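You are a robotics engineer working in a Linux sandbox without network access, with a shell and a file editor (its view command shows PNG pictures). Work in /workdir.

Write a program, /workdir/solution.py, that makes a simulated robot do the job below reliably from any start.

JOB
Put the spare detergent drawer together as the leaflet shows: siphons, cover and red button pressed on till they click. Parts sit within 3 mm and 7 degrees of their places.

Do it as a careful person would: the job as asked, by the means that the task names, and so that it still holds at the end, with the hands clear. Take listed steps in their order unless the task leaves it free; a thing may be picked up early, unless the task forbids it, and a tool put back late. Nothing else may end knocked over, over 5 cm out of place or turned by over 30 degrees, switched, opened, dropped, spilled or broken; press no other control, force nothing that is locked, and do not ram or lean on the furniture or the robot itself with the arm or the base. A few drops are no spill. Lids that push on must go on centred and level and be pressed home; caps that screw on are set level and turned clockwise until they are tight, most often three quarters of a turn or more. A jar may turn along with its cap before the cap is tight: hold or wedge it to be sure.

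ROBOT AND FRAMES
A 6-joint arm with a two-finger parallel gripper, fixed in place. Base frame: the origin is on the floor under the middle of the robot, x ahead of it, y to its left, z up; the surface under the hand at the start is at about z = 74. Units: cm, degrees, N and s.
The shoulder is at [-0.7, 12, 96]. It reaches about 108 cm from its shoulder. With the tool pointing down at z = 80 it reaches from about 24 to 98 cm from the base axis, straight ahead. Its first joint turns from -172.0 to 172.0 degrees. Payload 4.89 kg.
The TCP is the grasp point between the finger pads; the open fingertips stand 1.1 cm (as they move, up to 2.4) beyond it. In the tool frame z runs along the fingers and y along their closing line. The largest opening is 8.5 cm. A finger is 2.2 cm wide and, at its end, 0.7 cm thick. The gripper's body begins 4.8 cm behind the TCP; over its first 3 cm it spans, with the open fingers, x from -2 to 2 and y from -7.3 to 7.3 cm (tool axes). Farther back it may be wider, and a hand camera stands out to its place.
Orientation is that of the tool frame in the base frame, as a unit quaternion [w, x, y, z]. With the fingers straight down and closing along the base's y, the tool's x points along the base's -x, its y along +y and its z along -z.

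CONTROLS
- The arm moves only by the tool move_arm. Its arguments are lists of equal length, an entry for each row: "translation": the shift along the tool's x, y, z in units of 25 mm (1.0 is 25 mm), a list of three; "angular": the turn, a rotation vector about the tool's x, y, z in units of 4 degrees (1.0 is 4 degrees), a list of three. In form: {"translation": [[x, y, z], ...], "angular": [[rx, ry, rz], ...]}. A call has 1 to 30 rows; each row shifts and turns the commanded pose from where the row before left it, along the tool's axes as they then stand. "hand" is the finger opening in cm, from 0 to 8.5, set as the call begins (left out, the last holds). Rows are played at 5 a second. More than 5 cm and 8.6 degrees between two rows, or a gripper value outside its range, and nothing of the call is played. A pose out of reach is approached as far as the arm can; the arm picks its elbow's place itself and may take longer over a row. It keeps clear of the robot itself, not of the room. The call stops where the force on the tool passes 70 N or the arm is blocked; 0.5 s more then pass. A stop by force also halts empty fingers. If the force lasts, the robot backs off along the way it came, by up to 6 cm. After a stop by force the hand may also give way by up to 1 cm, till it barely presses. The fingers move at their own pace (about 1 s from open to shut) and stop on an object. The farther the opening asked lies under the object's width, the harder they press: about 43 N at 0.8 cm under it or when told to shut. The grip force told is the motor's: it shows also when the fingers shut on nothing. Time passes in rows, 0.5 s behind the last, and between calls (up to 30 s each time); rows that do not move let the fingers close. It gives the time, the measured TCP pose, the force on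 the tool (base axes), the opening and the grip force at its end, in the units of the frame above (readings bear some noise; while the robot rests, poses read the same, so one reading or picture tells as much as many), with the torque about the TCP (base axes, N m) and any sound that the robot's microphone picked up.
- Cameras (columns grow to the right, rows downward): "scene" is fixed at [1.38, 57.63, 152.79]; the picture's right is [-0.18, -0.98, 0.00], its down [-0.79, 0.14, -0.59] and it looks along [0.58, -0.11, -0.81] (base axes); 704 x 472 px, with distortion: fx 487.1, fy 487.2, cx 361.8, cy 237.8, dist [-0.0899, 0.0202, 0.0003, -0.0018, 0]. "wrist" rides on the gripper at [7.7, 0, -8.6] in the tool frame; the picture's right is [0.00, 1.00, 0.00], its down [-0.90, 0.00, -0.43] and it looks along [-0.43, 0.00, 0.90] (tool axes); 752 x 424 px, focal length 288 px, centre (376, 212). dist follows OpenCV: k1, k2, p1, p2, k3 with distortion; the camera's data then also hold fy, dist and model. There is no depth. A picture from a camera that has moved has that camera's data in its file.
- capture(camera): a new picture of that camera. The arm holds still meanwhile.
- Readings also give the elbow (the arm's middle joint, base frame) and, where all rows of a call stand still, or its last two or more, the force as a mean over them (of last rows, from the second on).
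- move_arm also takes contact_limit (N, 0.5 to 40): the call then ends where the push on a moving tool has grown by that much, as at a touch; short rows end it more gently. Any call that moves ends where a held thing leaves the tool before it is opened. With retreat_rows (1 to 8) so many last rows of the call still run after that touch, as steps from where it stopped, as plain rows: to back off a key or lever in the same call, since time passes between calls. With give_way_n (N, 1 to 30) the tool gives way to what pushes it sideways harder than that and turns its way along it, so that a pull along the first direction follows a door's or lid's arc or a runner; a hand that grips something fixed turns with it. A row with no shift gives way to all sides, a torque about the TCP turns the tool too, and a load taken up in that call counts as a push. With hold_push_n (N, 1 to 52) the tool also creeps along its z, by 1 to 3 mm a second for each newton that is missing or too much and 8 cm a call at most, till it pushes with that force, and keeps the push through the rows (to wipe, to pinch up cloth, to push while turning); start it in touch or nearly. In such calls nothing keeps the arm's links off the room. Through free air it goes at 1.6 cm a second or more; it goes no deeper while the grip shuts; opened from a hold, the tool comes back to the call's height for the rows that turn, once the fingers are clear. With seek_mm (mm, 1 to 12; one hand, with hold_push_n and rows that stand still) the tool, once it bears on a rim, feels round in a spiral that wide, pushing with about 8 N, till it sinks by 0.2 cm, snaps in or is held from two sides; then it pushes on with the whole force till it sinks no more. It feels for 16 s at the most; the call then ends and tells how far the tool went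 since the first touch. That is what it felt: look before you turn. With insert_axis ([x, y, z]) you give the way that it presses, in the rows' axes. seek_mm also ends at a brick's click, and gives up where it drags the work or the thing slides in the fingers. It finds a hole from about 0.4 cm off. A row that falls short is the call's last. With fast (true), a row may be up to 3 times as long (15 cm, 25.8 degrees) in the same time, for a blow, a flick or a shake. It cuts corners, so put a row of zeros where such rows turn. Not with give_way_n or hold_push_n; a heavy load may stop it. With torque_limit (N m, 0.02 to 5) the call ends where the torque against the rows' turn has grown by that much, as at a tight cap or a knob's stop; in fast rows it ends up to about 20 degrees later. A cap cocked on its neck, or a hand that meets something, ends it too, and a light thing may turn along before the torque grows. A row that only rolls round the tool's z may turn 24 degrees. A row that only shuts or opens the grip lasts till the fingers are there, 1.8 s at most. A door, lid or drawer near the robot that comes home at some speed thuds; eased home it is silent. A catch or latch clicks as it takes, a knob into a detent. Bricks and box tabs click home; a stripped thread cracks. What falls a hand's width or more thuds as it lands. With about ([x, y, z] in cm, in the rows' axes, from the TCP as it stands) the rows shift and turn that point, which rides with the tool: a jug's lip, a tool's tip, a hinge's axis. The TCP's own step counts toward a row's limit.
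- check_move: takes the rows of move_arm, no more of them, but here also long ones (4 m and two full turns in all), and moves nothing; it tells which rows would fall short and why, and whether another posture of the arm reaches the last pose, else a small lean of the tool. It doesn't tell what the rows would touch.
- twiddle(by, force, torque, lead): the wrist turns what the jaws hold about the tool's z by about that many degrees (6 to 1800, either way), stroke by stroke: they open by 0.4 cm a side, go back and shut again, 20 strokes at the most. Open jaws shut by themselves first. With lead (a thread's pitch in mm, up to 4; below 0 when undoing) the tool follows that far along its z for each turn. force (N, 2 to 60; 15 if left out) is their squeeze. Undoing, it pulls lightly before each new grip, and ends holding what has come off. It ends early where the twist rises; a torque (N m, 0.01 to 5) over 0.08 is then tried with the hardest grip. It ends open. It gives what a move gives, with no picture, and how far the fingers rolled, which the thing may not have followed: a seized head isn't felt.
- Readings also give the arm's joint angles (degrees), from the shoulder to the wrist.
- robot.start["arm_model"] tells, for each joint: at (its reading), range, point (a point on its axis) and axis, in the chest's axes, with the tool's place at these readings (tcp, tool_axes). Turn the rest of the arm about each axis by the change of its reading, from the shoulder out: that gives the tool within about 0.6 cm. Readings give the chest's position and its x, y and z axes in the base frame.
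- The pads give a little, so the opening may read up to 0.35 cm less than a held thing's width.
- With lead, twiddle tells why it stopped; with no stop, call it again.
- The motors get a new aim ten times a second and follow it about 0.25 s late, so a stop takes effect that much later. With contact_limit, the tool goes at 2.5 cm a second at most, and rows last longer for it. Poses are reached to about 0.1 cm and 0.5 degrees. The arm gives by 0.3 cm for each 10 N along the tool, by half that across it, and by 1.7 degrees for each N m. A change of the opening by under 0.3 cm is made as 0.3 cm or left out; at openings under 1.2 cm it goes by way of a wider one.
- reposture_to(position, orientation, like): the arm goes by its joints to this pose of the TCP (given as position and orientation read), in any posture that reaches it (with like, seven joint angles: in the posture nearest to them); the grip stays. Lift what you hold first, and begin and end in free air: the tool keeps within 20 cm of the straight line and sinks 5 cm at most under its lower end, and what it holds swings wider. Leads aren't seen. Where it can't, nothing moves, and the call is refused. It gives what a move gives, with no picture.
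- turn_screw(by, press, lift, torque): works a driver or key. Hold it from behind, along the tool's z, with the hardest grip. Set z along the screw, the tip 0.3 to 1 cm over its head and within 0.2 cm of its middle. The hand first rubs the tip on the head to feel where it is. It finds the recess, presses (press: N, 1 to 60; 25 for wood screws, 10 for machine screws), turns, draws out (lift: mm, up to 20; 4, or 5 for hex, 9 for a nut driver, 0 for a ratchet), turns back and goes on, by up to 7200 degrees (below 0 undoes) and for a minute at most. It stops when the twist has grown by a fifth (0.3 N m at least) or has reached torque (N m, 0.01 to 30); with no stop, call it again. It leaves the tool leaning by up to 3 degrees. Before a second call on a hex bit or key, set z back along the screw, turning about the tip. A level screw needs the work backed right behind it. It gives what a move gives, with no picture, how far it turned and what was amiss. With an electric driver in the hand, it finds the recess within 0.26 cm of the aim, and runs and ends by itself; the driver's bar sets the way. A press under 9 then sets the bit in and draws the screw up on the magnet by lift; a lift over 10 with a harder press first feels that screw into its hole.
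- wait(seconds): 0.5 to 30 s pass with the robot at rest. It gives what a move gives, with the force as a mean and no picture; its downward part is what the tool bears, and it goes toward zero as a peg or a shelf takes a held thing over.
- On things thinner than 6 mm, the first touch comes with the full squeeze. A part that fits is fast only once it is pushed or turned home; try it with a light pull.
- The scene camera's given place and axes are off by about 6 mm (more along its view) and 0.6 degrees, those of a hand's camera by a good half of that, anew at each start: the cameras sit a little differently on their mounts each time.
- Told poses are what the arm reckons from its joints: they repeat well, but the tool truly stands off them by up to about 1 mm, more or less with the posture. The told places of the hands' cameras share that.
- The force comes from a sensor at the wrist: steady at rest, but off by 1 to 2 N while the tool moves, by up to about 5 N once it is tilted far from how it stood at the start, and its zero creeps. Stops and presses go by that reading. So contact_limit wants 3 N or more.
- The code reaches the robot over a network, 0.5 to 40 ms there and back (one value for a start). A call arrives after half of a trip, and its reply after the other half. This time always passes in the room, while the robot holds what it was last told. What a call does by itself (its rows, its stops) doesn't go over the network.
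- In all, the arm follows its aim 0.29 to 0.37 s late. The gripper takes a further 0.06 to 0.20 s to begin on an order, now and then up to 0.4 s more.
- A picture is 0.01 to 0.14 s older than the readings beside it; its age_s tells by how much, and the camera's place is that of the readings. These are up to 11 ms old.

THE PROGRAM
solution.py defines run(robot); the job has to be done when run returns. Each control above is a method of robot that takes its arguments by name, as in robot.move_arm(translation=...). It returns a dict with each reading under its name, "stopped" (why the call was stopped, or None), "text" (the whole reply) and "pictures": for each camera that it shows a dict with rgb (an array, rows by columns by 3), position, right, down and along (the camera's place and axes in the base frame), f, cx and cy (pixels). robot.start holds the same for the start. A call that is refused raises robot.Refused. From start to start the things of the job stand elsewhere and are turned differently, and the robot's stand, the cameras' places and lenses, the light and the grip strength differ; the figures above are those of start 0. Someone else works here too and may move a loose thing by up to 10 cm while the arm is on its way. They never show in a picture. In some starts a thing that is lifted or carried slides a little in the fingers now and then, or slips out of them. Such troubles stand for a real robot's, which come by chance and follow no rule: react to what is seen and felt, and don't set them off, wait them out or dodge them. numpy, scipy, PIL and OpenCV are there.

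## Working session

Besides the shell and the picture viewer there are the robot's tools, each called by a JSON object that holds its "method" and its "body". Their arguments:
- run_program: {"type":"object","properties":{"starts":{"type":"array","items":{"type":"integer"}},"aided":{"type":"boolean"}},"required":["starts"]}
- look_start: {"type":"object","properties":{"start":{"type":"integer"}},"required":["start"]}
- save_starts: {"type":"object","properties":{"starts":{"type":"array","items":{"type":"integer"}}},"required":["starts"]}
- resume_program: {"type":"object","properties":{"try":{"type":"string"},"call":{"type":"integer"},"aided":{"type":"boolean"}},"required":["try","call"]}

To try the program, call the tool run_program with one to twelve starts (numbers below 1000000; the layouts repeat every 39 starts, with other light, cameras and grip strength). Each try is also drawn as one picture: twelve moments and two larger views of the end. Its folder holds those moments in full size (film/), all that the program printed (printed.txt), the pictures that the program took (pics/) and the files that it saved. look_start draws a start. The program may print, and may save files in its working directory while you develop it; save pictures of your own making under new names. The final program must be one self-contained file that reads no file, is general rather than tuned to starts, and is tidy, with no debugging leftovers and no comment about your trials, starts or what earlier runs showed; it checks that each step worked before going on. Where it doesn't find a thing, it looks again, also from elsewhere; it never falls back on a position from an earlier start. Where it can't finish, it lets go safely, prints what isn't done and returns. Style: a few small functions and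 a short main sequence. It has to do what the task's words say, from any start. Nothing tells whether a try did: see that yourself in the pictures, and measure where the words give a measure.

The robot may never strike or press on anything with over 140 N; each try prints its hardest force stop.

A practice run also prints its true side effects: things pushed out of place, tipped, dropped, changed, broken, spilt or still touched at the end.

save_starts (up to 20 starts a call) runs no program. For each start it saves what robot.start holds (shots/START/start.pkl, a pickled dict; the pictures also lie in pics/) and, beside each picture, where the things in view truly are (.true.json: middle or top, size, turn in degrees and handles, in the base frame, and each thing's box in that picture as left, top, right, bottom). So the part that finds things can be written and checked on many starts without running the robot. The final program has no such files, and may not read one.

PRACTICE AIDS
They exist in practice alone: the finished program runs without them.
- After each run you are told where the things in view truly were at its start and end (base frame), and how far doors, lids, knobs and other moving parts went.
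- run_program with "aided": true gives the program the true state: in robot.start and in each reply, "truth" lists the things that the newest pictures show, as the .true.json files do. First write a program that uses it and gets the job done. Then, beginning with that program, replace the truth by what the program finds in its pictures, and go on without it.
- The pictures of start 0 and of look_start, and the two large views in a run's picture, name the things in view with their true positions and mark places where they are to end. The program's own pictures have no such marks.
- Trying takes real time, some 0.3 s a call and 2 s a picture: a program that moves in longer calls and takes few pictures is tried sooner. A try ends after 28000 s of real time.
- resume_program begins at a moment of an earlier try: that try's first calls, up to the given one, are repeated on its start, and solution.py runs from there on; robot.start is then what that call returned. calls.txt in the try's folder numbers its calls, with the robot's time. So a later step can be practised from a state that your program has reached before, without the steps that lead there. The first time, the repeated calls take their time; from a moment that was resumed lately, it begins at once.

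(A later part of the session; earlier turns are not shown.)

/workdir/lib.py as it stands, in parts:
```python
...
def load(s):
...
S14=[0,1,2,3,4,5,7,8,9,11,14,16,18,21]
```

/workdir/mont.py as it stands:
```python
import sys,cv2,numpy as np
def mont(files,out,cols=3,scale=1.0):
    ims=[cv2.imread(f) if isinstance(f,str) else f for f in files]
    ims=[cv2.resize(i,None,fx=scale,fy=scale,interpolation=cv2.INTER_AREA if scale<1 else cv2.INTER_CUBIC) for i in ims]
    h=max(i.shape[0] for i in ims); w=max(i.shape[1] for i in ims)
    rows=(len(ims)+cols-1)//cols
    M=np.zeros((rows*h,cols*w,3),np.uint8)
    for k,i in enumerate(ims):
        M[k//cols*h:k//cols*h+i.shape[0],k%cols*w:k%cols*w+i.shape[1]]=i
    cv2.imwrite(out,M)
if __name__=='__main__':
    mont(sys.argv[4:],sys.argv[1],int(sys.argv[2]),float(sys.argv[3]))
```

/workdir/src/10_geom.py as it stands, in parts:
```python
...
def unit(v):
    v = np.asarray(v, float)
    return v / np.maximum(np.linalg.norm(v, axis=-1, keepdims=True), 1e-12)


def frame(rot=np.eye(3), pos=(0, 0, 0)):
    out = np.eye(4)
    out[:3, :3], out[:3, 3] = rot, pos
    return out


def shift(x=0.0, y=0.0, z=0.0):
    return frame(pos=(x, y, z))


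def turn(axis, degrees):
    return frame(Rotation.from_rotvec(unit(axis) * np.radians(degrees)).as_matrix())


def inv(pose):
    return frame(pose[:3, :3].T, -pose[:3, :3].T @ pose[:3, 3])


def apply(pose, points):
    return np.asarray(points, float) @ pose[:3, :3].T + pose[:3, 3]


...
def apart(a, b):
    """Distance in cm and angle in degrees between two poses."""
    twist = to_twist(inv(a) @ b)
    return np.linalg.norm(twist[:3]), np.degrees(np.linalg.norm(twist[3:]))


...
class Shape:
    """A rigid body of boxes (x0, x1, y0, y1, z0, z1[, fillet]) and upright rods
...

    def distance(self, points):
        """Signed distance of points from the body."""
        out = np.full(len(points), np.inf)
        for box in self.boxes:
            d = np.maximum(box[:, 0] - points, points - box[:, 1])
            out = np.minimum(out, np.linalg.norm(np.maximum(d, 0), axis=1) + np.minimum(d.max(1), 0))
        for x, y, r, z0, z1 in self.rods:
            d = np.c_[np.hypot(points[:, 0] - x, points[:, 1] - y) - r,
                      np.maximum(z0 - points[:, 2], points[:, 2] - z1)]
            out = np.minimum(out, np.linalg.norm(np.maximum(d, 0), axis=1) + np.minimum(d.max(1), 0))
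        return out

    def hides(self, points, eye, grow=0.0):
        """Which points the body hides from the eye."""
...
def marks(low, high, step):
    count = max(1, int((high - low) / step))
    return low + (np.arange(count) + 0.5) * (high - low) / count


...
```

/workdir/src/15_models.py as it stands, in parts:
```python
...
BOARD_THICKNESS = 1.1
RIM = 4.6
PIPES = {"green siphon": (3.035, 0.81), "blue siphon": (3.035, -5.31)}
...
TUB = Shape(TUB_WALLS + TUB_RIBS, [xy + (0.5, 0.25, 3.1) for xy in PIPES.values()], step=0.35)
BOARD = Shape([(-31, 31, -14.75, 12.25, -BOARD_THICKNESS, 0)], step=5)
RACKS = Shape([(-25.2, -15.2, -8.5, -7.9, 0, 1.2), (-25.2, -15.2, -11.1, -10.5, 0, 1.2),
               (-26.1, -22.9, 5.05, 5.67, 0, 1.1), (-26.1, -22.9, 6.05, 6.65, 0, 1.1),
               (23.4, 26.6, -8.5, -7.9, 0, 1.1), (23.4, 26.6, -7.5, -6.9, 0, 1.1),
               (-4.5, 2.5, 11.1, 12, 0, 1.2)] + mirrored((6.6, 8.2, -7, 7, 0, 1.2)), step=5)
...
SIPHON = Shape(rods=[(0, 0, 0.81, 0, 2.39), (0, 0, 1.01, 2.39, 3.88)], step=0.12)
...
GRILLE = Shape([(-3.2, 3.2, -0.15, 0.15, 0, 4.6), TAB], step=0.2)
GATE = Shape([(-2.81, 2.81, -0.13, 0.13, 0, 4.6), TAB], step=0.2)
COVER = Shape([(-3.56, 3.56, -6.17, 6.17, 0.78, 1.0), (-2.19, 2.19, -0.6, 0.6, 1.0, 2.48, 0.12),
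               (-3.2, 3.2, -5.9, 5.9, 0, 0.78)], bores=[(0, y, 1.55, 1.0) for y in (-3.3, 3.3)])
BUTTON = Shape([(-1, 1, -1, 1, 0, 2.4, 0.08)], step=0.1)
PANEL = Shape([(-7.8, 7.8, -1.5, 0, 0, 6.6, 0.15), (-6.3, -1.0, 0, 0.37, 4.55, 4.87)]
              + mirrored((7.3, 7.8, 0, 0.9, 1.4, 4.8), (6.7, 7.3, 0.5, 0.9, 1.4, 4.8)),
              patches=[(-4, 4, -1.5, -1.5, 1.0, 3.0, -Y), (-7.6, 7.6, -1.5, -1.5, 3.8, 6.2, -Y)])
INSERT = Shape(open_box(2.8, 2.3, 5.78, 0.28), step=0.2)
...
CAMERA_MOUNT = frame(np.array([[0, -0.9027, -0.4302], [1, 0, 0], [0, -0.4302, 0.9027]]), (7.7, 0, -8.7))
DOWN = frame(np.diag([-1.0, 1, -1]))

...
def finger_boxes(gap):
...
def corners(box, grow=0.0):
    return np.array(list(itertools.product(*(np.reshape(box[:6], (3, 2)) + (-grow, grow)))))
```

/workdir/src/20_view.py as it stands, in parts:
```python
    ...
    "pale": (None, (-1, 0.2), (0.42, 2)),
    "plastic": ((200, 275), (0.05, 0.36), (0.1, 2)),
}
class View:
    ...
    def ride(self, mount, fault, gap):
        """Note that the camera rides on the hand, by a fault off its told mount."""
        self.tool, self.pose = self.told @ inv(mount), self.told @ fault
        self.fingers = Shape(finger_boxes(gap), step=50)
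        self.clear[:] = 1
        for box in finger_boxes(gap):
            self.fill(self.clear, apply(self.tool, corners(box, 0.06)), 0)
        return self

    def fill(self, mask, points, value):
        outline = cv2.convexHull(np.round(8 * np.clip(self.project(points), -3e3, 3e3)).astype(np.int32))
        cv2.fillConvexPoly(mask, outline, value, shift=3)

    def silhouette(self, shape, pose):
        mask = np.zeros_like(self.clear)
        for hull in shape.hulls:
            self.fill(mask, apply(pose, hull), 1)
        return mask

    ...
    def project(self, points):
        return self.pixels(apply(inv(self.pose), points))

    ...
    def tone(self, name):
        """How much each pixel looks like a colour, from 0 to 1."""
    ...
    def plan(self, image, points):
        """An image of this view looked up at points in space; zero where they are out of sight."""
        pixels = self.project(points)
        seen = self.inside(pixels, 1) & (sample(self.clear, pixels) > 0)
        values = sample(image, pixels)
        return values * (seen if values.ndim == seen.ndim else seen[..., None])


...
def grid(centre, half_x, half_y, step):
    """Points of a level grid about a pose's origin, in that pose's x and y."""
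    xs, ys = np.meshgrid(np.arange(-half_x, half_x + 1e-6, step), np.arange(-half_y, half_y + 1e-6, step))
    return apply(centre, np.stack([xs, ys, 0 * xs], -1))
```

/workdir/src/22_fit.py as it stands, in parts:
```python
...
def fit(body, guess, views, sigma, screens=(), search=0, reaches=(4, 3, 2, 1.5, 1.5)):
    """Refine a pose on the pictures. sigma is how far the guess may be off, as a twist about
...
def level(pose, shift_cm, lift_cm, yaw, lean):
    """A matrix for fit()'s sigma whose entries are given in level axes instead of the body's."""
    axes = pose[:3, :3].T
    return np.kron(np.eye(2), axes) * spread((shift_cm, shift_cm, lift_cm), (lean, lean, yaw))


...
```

View /workdir/tmp/a.png

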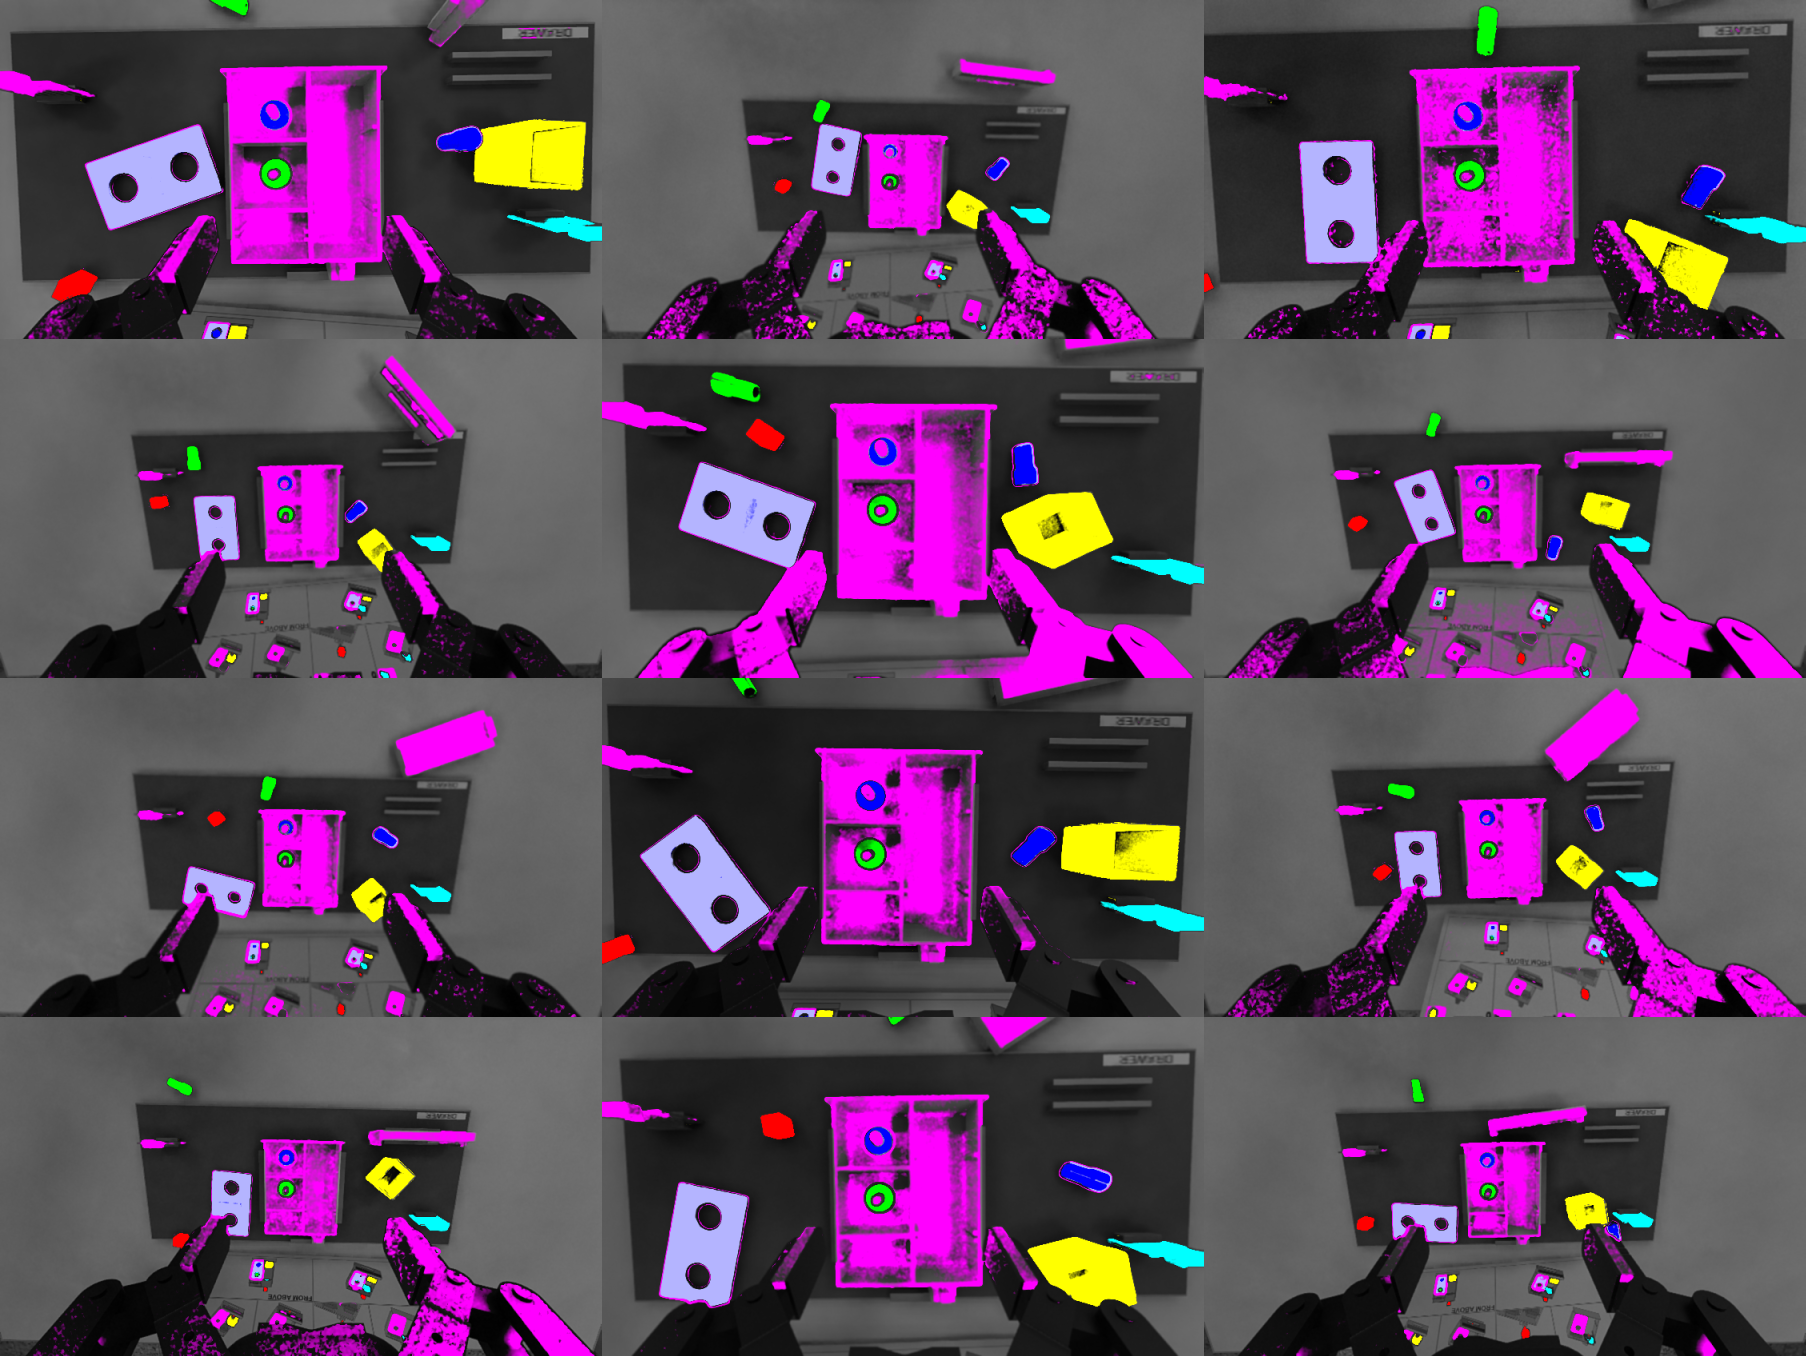

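```bash
cd /workdir && python - <<'E'
s=open('src/20_view.py').read()
s=s.replace('((200, 275), (0.05, 0.36), (0.1, 2))','((200, 285), (0.032, 0.38), (0.12, 2))')
s=s.replace('''        self.fingers = Shape(finger_boxes(gap), step=50)
        self.clear[:] = 1
        for box in finger_boxes(gap):
            self.fill(self.clear, apply(self.tool, corners(box, 0.06)), 0)
''','''        self.fingers = Shape(finger_boxes(gap), step=50)
        for box in finger_boxes(gap) + [PALM]:
            self.fill(self.clear, apply(self.tool, corners(box, 0.08)), 0)
''')
open('src/20_view.py','w').write(s)
s=open('src/15_models.py').read()
s=s.replace('''DOWN = frame''','''PALM = (-2.2, 2.2, -4, 4, -9, -4.6)
DOWN = frame''')
open('src/15_models.py','w').write(s)
E
cat > src/24_parts.py <<'E'
# ---------------------------------------------------------------- the parts

UPRIGHT, INVERTED = np.eye(4), turn(X, 180)
ON_FACE, ON_BACK = turn(X, 90), turn(X, -90)
ON_ENDS = [turn(Y, 90), turn(Y, -90)]


class Part(Body):
    """A part of the drawer. seat is its place in the tub, period the turn about its upright axis
    after which it looks the same, rests the ways it may lie, and marks rates how well a pose
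    agrees with the print and the holes that the pictures show."""

    def __init__(self, name, shape, tone, seat, period, rests, marks=None, contrast=0.05):
        super().__init__(shape, tone, contrast)
        self.name, self.seat, self.period, self.rests = name, seat, period, rests
        self.marks = marks or (lambda pose, views: 0.0)
        self.radius = np.linalg.norm(shape.high - shape.middle)

    def attitudes(self):
        for rest in self.rests:
            for yaw in np.arange(0, self.period if abs(rest[2, 2]) > 0.9 else 360, 15):
                yield turn(Z, yaw) @ rest


def face_shades(pose, views, face, half):
    """The brightness over a patch of a part's face, from each view that sees the patch squarely enough."""
    points = grid(pose @ face, *half, min(half) / 8)
    for view in views:
        facing = unit(view.pose[:3, 3] - (pose @ face)[:3, 3]) @ (pose @ face)[:3, 2]
        shade = view.plan(view.rgb.max(2), points)
        if facing > 0.25 and shade.min() > 0:
            yield shade / shade.mean(), facing


def hole_marks(pose, views, top, half):
    """Positive where the underside shows a dark hole, negative where the top shows one."""
    score = 0.0
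    for face, sign in ((INVERTED, 1), (shift(z=top), -1)):
        for shade, facing in face_shades(pose, views, face, (half, half)):
            score += sign * facing * np.clip(1 - shade[5:-5, 5:-5].mean() - 0.06, -0.06, 0.15)
    return 2 * score


def button_marks(pose, views):
    ribs = sum(np.std(np.diff(shade.mean(1))) - np.std(np.diff(shade.mean(0)))
               for shade, _ in face_shades(pose, views, shift(z=BUTTON.high[2]), (0.65, 0.65)))
    return hole_marks(pose, views, BUTTON.high[2], 0.85) + np.clip(10 * ribs, -0.1, 0.1)


def panel_marks(pose, views):
    """Positive where the black band lies along the top of the panel's front."""
    score = 0.0
    for face, sign in ((shift(0, -1.5, 3.3) @ ON_FACE, 1), (shift(0, 0, 3.3) @ ON_FACE @ turn(Y, 180), 0)):
        for shade, facing in face_shades(pose, views, face, (6.5, 2.5)):
            band = np.clip(shade[:5].mean() - shade[-5:].mean(), -0.6, 0.6)
            score += facing * (band - 0.2 if sign else 0.2 - abs(band))
    return np.clip(score, -0.2, 0.2)


def siphon(colour):
    return Part(f"{colour} siphon", SIPHON, colour, shift(*PIPES[f"{colour} siphon"], 0.3), 15,
                [UPRIGHT, turn(X, 94.5), INVERTED])


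GREEN_SIPHON, BLUE_SIPHON = siphon("green"), siphon("blue")
GREY_GRILLE = Part("grey grille", GRILLE, "plastic", shift(3.045, 6.122, 0.25), 180, [UPRIGHT, ON_FACE])
BLUE_COVER = Part("siphon cover", COVER, "pale blue", shift(3.04, -2.255, RIM - 0.78), 180, [UPRIGHT])
TEAL_GATE = Part("teal gate", GATE, "teal", shift(-3.435, 4.012, 0.25), 180, [UPRIGHT, ON_FACE])
RED_BUTTON = Part("red button", BUTTON, "red", shift(-3.407, 9.835, 3.0), 180,
                  [UPRIGHT, ON_FACE, INVERTED], button_marks)
FRONT_PANEL = Part("front panel", PANEL, "plastic", shift(0, -8.635, 0.05), 360,
                   [UPRIGHT, ON_FACE, ON_BACK, INVERTED], panel_marks, 0.03)
GEL_INSERT = Part("yellow insert", INSERT, "yellow", shift(-3.435, -5.85, 0.25), 180,
                  [UPRIGHT, ON_FACE, ON_ENDS[0]])
PARTS = [GREEN_SIPHON, BLUE_SIPHON, GREY_GRILLE, BLUE_COVER, TEAL_GATE, RED_BUTTON, FRONT_PANEL, GEL_INSERT]
E
cat > src/26_find.py <<'E'
# ---------------------------------------------------------------- finding parts

class Bench:
    """Where the tub and the parts are believed to be."""

    def __init__(self, tub):
        self.tub, self.poses = tub, {}

    def solids(self, but=None):
        return [(TUB, self.tub), (RACKS, self.tub)] + [
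            (part.shape, pose) for part, pose in self.poses.items() if part is not but]

    def ground(self, points):
        """The height of the board or of the table under points."""
        local = apply(inv(self.tub), points)[..., :2]
        on_board = ((local > BOARD.low[:2]) & (local < BOARD.high[:2])).all(-1)
        return self.tub[2, 3] - BOARD_THICKNESS * ~on_board

    def set_down(self, shape, attitude, place):
        """The pose in an attitude that has its middle over a place and stands on the ground there."""
        pose = frame(attitude[:3, :3], place - attitude[:3, :3] @ shape.middle)
        return shift(z=self.ground(place) - apply(pose, shape.corners)[:, 2].min()) @ pose

    def telling(self, view, part):
        """The pixels in which the part's tone can stand for nothing else."""
        mask = view.clear.copy()
        if part.tone in ("plastic", "green", "blue"):
            alike = [(TUB, self.tub)] if part.tone == "plastic" else [(PIPE_MARKS, self.tub)]
            alike += [(p.shape, pose) for p, pose in self.poses.items() if p is not part and part.tone == "plastic"]
            for shape, pose in alike:
                mask &= 1 - cv2.dilate(view.silhouette(shape, pose), np.ones((7, 7), np.uint8))
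        return mask.astype(np.float32)

    def sightings(self, part, views):
        """Places in front of the leaflet at which the pictures show the part's tone, best first."""
        points = grid(self.tub @ shift(0, -12, 0.5), 50, 30, 0.5)
        masks = [self.telling(view, part) for view in views]
        seen = sum(view.plan(mask, points) for view, mask in zip(views, masks))
        found = sum(view.plan(view.tone(part.tone) * mask, points) for view, mask in zip(views, masks))
        score = cv2.GaussianBlur((found / (seen + 0.3)).astype(np.float32), (0, 0), 0.8 * part.radius)
        places, least = [], max(0.06, 0.3 * score.max())
        while len(places) < 3 and score.max() > least:
            places.append(points[np.unravel_index(score.argmax(), score.shape)])
            score[np.linalg.norm(points - places[-1], axis=2) < part.radius + 2] = 0
        return places

    def locate(self, part, views, place):
        """The part's best pose near a place, and how well the pictures bear it out (0 to about 1)."""
        sights = [Sight(view, view.tone(part.tone), self.telling(view, part), place, 1.3 * part.radius + 2,
                        self.solids(but=part)) for view in views]
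        sights = [sight for sight in sights if sight.area > 0.1 * part.radius ** 2 / sight.step ** 2]
        if not sights:
            return None, 0.0
        guesses = [align(part.shape, self.set_down(part.shape, attitude, place), sights, self)
                   for attitude in part.attitudes()]
        guesses.sort(key=lambda pose: -overlap(part.shape, pose, sights))
        views, tried = [sight.view for sight in sights], []
        for guess in guesses[:10]:
            if all(apart(guess, other)[1] > 20 for other, _, _ in tried):
                pose, share = fit(part, guess, views, level(guess, 0.3, 0.3, 7, 4), self.solids(but=part), search=8)
                tried.append((guess, pose, np.sqrt(share * overlap(part.shape, pose, sights))))
        _, pose, merit = max(tried, key=lambda t: t[2] + part.marks(t[1], views))
        return pose, merit

    def search(self, part, views):
        """The part's best pose anywhere in the pictures, and how well they bear it out."""
        found = [self.locate(part, views, place) for place in self.sightings(part, views)]
        return max(found, key=lambda f: f[1], default=(None, 0.0))


class Sight:
    """A small picture of one tone round a place, as a camera aimed at that place would take it."""

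    def __init__(self, view, tone, mask, place, radius, screens):
        self.view, self.eye, self.step = view, view.pose[:3, 3], radius / 40
        along = unit(place - self.eye)
        right = unit(np.cross(view.pose[:3, 1], along))
        self.axes, self.range = np.c_[right, np.cross(along, right), along], np.linalg.norm(place - self.eye)
        points = grid(frame(self.axes, place), radius, radius, self.step)
        self.open = view.plan(mask, points) > 0.99
        for shape, pose in screens:
            if self.open.any() and shape.near(apply(inv(pose), place), radius + 8):
                local = apply(inv(pose), points[self.open])
                self.open[self.open] = ~shape.hides(local, apply(inv(pose), self.eye))
        self.tone = (view.plan(tone, points) * self.open).astype(np.float32)
        self.area = self.tone.sum()

    def draw(self, shape, pose):
        mask = np.zeros(self.open.shape, np.uint8)
        for hull in shape.hulls:
            local = (apply(pose, hull) - self.eye) @ self.axes
            pixels = 8 * (40 + local[:, :2] / local[:, 2:] * self.range / self.step)
            cv2.fillConvexPoly(mask, cv2.convexHull(np.round(pixels).astype(np.int32)), 1, shift=3)
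        return mask * self.open


def centroid(mask):
    moments = cv2.moments(mask.astype(np.float32))
    return np.array([moments["m10"], moments["m01"]]) / moments["m00"] if moments["m00"] > 1 else np.full(2, 40.0)


def align(shape, pose, sights, bench):
    """Shift a pose, near the ground, until its silhouettes are centred on the tone in all sights."""
    rows = np.vstack([sight.axes[:, :2].T for sight in sights] + [0.3 * Z])
    for _ in range(3):
        offsets = [sight.step * (centroid(sight.tone) - centroid(sight.draw(shape, pose))) for sight in sights]
        drop = bench.set_down(shape, pose, apply(pose, shape.middle))[2, 3] - pose[2, 3]
        pose = shift(*np.linalg.lstsq(rows, np.r_[np.ravel(offsets), 0.3 * drop], rcond=None)[0]) @ pose
    return pose


def overlap(shape, pose, sights):
    """How well a posed shape's silhouettes and the tone cover each other, from 0 to 1."""
    masks = [sight.draw(shape, pose) for sight in sights]
    both = sum((mask * sight.tone).sum() for mask, sight in zip(masks, sights))
    return both / (sum(mask.sum() + sight.area for mask, sight in zip(masks, sights)) - both + 1)
E
python - <<'E'
s=open('/workdir/src/10_geom.py').read()
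s=s.replace('''    def distance(self, points):''','''    def near(self, points, margin):
        """Which points lie within a margin of the body's bounding box."""
        return ((points > self.low - margin) & (points < self.high + margin)).all(-1)

    def distance(self, points):''')
open('/workdir/src/10_geom.py','w').write(s)
s=open('/workdir/src/15_models.py').read()
s=s.replace('''BOARD = Shape''','''PIPE_MARKS = Shape(rods=[xy + (1.6, 0.2, 0.3) for xy in PIPES.values()], step=5)
BOARD = Shape''')
open('/workdir/src/15_models.py','w').write(s)
E
cat >> lib.py <<'E'
TN={GREEN_SIPHON:'green siphon',BLUE_SIPHON:'blue siphon',GREY_GRILLE:'grey powder grille',BLUE_COVER:'pale blue siphon cover',TEAL_GATE:'teal liquid gate',RED_BUTTON:'red release button',FRONT_PANEL:'drawer front panel',GEL_INSERT:'yellow gel insert'}
def cmp(part,pose,T):
    if pose is None: return 'NONE'
    t=T[TN[part]]; c=apply(pose,part.shape.middle)-t['centre']-np.array([0,0,0.15])
    tilt=np.degrees(np.arccos(np.clip(pose[2,2],-1,1))); yaw=np.degrees(np.arctan2(pose[1,0],pose[0,0]))
    return 'd %.2f dz %.2f tilt %3.0f/%3.0f dyaw %4.0f'%(np.linalg.norm(c[:2]),c[2],tilt,t.get('tilt',0),(yaw-t['yaw']+part.period/2)%part.period-part.period/2)
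E
cat > t11.py <<'E'
from lib import *
import time
cal=pickle.load(open('tmp/cal.pkl','rb'))
for s in [int(a) for a in sys.argv[1:]] or S14:
    st,arm,V,T=load(s)
    for v in V.values(): v.pose=v.told@cal[s][1]
    b=Bench(cal[s][0]); sur=[V[k] for k in V if k[:3] in('sur','ove')]
    for part in [GREEN_SIPHON,BLUE_SIPHON,BLUE_COVER,TEAL_GATE,RED_BUTTON,GEL_INSERT,FRONT_PANEL,GREY_GRILLE]:
        t0=time.time(); pose,m=b.search(part,sur); t1=time.time()
        if pose is not None: b.poses[part]=pose
        line_=f'{s:2d} {part.name:14s} {m:.2f} {cmp(part,pose,T)} {t1-t0:.1f}s'
        cl=[V[k] for k in V if k[:-1]==TN[part]]
        if cl and pose is not None:
            p2,m2=b.locate(part,cl,apply(pose,part.shape.middle)); line_+=f' | {m2:.2f} {cmp(part,p2,T)} {time.time()-t1:.1f}s'
        print(line_)
E
python t11.py 0 2 4
```

```text
 0 green siphon   0.79 d 0.12 dz 0.15 tilt  88/ 86 dyaw   -1 0.5s | 0.83 d 0.15 dz -0.02 tilt  88/ 86 dyaw   -1 0.3s
 0 blue siphon    0.69 d 0.18 dz 0.15 tilt   1/  0 dyaw    1 0.5s | 0.64 d 0.13 dz 0.03 tilt   1/  0 dyaw    2 0.3s
 0 siphon cover   0.86 d 0.16 dz 0.12 tilt   0/  0 dyaw    0 0.6s | 0.88 d 0.13 dz 0.04 tilt   0/  0 dyaw    0 0.3s
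 0 teal gate      0.70 d 0.16 dz 0.33 tilt   1/  2 dyaw    0 0.3s
 0 red button     0.85 d 0.21 dz 0.05 tilt   1/  0 dyaw    0 0.8s | 0.83 d 0.10 dz 0.04 tilt   0/  0 dyaw   -0 0.5s
 0 yellow insert  0.86 d 0.10 dz 0.22 tilt   0/  0 dyaw   -1 0.6s | 0.90 d 0.06 dz -0.00 tilt   0/  0 dyaw   -0 0.4s
 0 front panel    0.59 d 0.06 dz 0.08 tilt   6/  6 dyaw    0 2.6s | 0.55 d 0.93 dz 0.16 tilt 175/  6 dyaw    1 0.7s
 0 grey grille    0.72 d 0.25 dz 0.24 tilt   3/  2 dyaw   -0 1.1s
 2 green siphon   0.75 d 0.07 dz 0.18 tilt  88/ 86 dyaw   -0 0.4s | 0.73 d 0.11 dz 0.13 tilt  88/ 86 dyaw    0 0.3s
 2 blue siphon    0.69 d 0.15 dz 0.09 tilt  88/ 86 dyaw    1 0.4s | 0.76 d 0.16 dz 0.12 tilt  88/ 86 dyaw    1 0.3s
 2 siphon cover   0.82 d 0.07 dz 0.23 tilt   1/  0 dyaw    0 0.5s | 0.86 d 0.08 dz 0.10 tilt   0/  0 dyaw    0 0.3s
 2 teal gate      0.66 d 0.07 dz 0.54 tilt   1/  2 dyaw    0 0.3s
 2 red button     0.80 d 0.21 dz -0.07 tilt  90/ 90 dyaw    2 0.5s | 0.86 d 0.05 dz 0.11 tilt  91/ 90 dyaw    1 0.7s
 2 yellow insert  0.81 d 0.03 dz 0.13 tilt   1/  0 dyaw   -0 1.2s | 0.86 d 0.11 dz 0.07 tilt   0/  0 dyaw    0 0.5s
 2 front panel    0.79 d 0.04 dz 0.11 tilt  90/ 90 dyaw    0 1.2s | 0.77 d 0.23 dz 0.01 tilt  92/ 90 dyaw    0 0.7s
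 2 grey grille    0.69 d 0.13 dz 0.23 tilt   3/  2 dyaw    0 0.7s
 4 green siphon   0.69 d 0.03 dz 0.09 tilt  88/ 86 dyaw    0 0.4s | 0.72 d 0.04 dz 0.03 tilt  88/ 86 dyaw    1 0.2s
 4 blue siphon    0.75 d 0.14 dz 0.17 tilt  86/ 86 dyaw   -0 0.4s | 0.76 d 0.08 dz 0.07 tilt  87/ 86 dyaw    0 0.2s
 4 siphon cover   0.83 d 0.11 dz 0.11 tilt   1/  0 dyaw    0 0.6s | 0.87 d 0.12 dz -0.01 tilt   1/  0 dyaw   -0 0.3s
 4 teal gate      0.68 d 0.22 dz 0.33 tilt   1/  2 dyaw    0 0.3s
 4 red button     0.71 d 0.07 dz 0.08 tilt   3/  0 dyaw    1 0.7s | 0.73 d 0.07 dz 0.04 tilt   1/  0 dyaw   -1 0.7s
 4 yellow insert  0.85 d 0.11 dz 0.11 tilt   0/  0 dyaw    1 1.6s | 0.87 d 0.09 dz -0.01 tilt   0/  0 dyaw    0 0.5s
 4 front panel    0.49 d 38.86 dz 3.08 tilt  92/ 90 dyaw  178 2.8s | 0.65 d 41.51 dz -0.17 tilt  89/ 90 dyaw  165 0.3s
 4 grey grille    0.33 d 48.00 dz -3.31 tilt  88/  2 dyaw  -83 1.2s
```

```bash
cd /workdir && python t11.py > tmp/o.txt; grep -E "panel|grille|button" tmp/o.txt; grep -vE "panel|grille|button" tmp/o.txt | awk '$4<0.6 || $6>0.35 || ($16!="" && ($16<0.6 || $18>0.25))'
```

```text
 0 red button     0.85 d 0.21 dz 0.05 tilt   1/  0 dyaw    0 0.6s | 0.83 d 0.10 dz 0.04 tilt   0/  0 dyaw   -0 0.4s
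 0 front panel    0.59 d 0.06 dz 0.08 tilt   6/  6 dyaw    0 2.4s | 0.55 d 0.93 dz 0.16 tilt 175/  6 dyaw    1 0.6s
 0 grey grille    0.72 d 0.25 dz 0.24 tilt   3/  2 dyaw   -0 1.0s
 1 red button     0.75 d 0.06 dz 0.10 tilt   3/  0 dyaw   -0 0.8s | 0.74 d 0.06 dz 0.02 tilt   2/  0 dyaw    0 0.5s
 1 front panel    0.41 d 42.19 dz 1.03 tilt   2/  0 dyaw  126 3.7s | 0.00 NONE 0.0s
 1 grey grille    0.32 d 40.39 dz 0.48 tilt   5/  2 dyaw   -7 1.8s
 2 red button     0.80 d 0.21 dz -0.07 tilt  90/ 90 dyaw    2 0.6s | 0.86 d 0.05 dz 0.11 tilt  91/ 90 dyaw    1 0.8s
 2 front panel    0.79 d 0.04 dz 0.11 tilt  90/ 90 dyaw    0 1.3s | 0.77 d 0.23 dz 0.01 tilt  92/ 90 dyaw    0 0.7s
 2 grey grille    0.69 d 0.13 dz 0.23 tilt   3/  2 dyaw    0 0.8s
 3 red button     0.79 d 0.14 dz 0.21 tilt   2/  0 dyaw    3 1.1s | 0.80 d 0.10 dz -0.03 tilt   2/  0 dyaw    1 0.6s
 3 front panel    0.61 d 0.68 dz -0.07 tilt   8/  7 dyaw    1 2.6s | 0.43 d 0.57 dz 0.41 tilt 176/  7 dyaw  180 0.9s
 3 grey grille    0.67 d 0.12 dz 0.03 tilt   2/  2 dyaw   -0 0.5s
 4 red button     0.71 d 0.07 dz 0.08 tilt   3/  0 dyaw    1 0.9s | 0.73 d 0.07 dz 0.04 tilt   1/  0 dyaw   -1 0.8s
 4 front panel    0.49 d 38.86 dz 3.08 tilt  92/ 90 dyaw  178 3.8s | 0.65 d 41.51 dz -0.17 tilt  89/ 90 dyaw  165 0.4s
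 4 grey grille    0.33 d 48.00 dz -3.31 tilt  88/  2 dyaw  -83 1.6s
 5 red button     0.76 d 0.05 dz 0.15 tilt   2/  0 dyaw   88 1.2s | 0.75 d 0.09 dz -0.04 tilt   1/  0 dyaw   -2 0.9s
 5 front panel    0.80 d 0.10 dz 0.06 tilt 179/  0 dyaw  180 3.9s | 0.72 d 0.07 dz 0.13 tilt   0/  0 dyaw   -0 0.8s
 5 grey grille    0.68 d 0.05 dz 0.04 tilt   2/  2 dyaw    0 1.1s
 7 red button     0.75 d 0.19 dz 0.16 tilt   3/  0 dyaw   -4 1.2s | 0.76 d 0.17 dz 0.07 tilt   2/  0 dyaw   -1 1.2s
 7 front panel    0.74 d 0.08 dz 0.09 tilt 100/100 dyaw   -0 1.1s | 0.79 d 0.26 dz -0.49 tilt 105/100 dyaw   -1 0.7s
 7 grey grille    0.56 d 0.08 dz 0.23 tilt   1/  2 dyaw    1 0.7s
 8 red button     0.80 d 0.03 dz -0.02 tilt   3/  0 dyaw    1 1.1s | 0.82 d 0.06 dz 0.02 tilt   1/  0 dyaw   -0 0.8s
 8 front panel    0.79 d 0.11 dz 0.16 tilt  91/ 90 dyaw   -0 1.4s | 0.78 d 0.01 dz 0.05 tilt  91/ 90 dyaw   -0 0.7s
 8 grey grille    0.71 d 0.04 dz 0.21 tilt   2/  2 dyaw   -0 0.8s
 9 red button     0.73 d 0.27 dz 0.25 tilt   3/  0 dyaw   -1 1.5s | 0.74 d 0.17 dz 0.16 tilt   1/  0 dyaw   -1 0.8s
 9 front panel    0.82 d 0.13 dz 0.13 tilt  95/ 94 dyaw   -0 2.4s | 0.87 d 0.11 dz 0.15 tilt  94/ 94 dyaw   -0 0.7s
 9 grey grille    0.69 d 0.11 dz 0.37 tilt   2/  2 dyaw   -0 1.1s
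11 red button     0.85 d 0.07 dz 0.07 tilt   0/  0 dyaw   -1 1.2s | 0.83 d 0.02 dz 0.02 tilt   1/  0 dyaw    0 0.8s
11 front panel    0.84 d 0.13 dz 0.10 tilt   1/  0 dyaw   -0 3.3s | 0.81 d 0.04 dz 0.09 tilt   0/  0 dyaw    0 0.7s
11 grey grille    0.73 d 0.11 dz 0.14 tilt   3/  2 dyaw    0 0.8s
14 red button     0.78 d 0.06 dz 0.15 tilt   3/  0 dyaw    2 1.3s | 0.78 d 0.04 dz 0.08 tilt   2/  0 dyaw    1 0.7s
14 front panel    0.82 d 0.04 dz 0.03 tilt  94/ 93 dyaw   -0 1.1s | 0.78 d 0.04 dz 0.01 tilt  95/ 93 dyaw   -0 0.6s
14 grey grille    0.62 d 0.01 dz 0.16 tilt   1/  2 dyaw    0 0.3s
16 red button     0.77 d 0.15 dz -0.12 tilt   1/  0 dyaw    2 0.6s | 0.78 d 0.09 dz -0.01 tilt   1/  0 dyaw    1 0.4s
16 front panel    0.62 d 0.26 dz 0.69 tilt   7/  0 dyaw    0 2.7s | 0.38 d 1.06 dz 1.40 tilt 177/  0 dyaw -175 1.0s
16 grey grille    0.63 d 0.16 dz 0.11 tilt   1/  2 dyaw    0 0.3s
18 red button     0.80 d 0.91 dz -1.10 tilt   1/  0 dyaw  -88 0.6s
18 front panel    0.79 d 0.14 dz 0.04 tilt  94/ 94 dyaw    0 1.0s | 0.81 d 0.06 dz 0.02 tilt  94/ 94 dyaw    0 0.7s
18 grey grille    0.65 d 0.07 dz 0.12 tilt   1/  2 dyaw    0 0.5s
21 red button     0.78 d 0.26 dz 0.48 tilt   7/ 90 dyaw   90 0.8s | 0.73 d 0.18 dz -0.18 tilt   8/ 90 dyaw  -88 0.8s
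21 front panel    0.81 d 0.06 dz 0.06 tilt  91/ 90 dyaw   -0 1.1s | 0.83 d 0.02 dz 0.06 tilt  90/ 90 dyaw   -0 0.7s
21 grey grille    0.71 d 0.08 dz 0.20 tilt   2/  2 dyaw    0 1.3s
 5 green siphon   0.69 d 0.01 dz 0.10 tilt 107/108 dyaw    6 0.5s | 0.71 d 0.04 dz -0.05 tilt 108/108 dyaw    6 0.3s
16 blue siphon    0.57 d 0.17 dz 0.21 tilt  88/ 86 dyaw    0 0.2s | 0.60 d 0.10 dz 0.04 tilt  86/ 86 dyaw    0 0.2s
```

```bash
cd /workdir && cat > t12.py <<'E'
from lib import *
cal=pickle.load(open('tmp/cal.pkl','rb'))
ims=[]
for s in [0,3,16,1,4,7]:
    st,arm,V,T=load(s)
    for v in V.values(): v.pose=v.told@cal[s][1]
    b=Bench(cal[s][0]); sur=[V[k] for k in V if k[:3] in('sur','ove')]; part=FRONT_PANEL
    cl=[V[k] for k in V if k[:-1]==TN[part]]
    c=np.array(T[TN[part]]['centre'])
    print(s,[ (p-c).round(0).tolist() for p in b.sightings(part,sur)])
    p2,m2=b.locate(part,cl,c)
    print(s,m2,cmp(part,p2,T))
    for v in cl:
        im=draw(v,[(PANEL,p2)],1.5,460); ims.append(im)
        t=cv2.resize((v.tone('plastic')*v.clear*255).astype(np.uint8),None,fx=1.5,fy=1.5)
        ims.append(cv2.cvtColor(cv2.getRectSubPix(t,(460,460),tuple(map(float,v.project(c[None])[0]*1.5))),cv2.COLOR_GRAY2BGR))
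mont(ims,'tmp/a.png',8,0.52)
E
python t12.py && echo ok
```

```text
0 [[-2.0, 1.0, -2.0], [47.0, 6.0, -2.0], [41.0, -23.0, -2.0]]
0 0.4607815057623446 d 0.64 dz -0.59 tilt   3/  6 dyaw    1
3 [[-1.0, 2.0, -2.0], [41.0, -24.0, -2.0], [-2.0, -9.0, -2.0]]
3 0.3686989561512037 d 0.77 dz 1.03 tilt 176/  7 dyaw    0
16 [[0.0, -0.0, -3.0], [28.0, -20.0, -3.0], [-8.0, 6.0, -3.0]]
16 0.3333777646514013 d 1.66 dz 1.27 tilt 176/  0 dyaw -169
1 [[-1.0, 0.0, -2.0], [40.0, -22.0, -2.0], [-7.0, 9.0, -2.0]]
1 0.45550800099070166 d 0.01 dz -0.15 tilt 179/  0 dyaw -179
4 [[-2.0, 0.0, 1.0], [-11.0, 5.0, 1.0], [28.0, 26.0, 1.0]]
4 0.32644403918851705 d 1.30 dz -0.42 tilt  92/ 90 dyaw -173
7 [[-1.0, 0.0, 0.0]]
7 0.809753439030883 d 0.14 dz -0.17 tilt 102/100 dyaw   -1
ok
```

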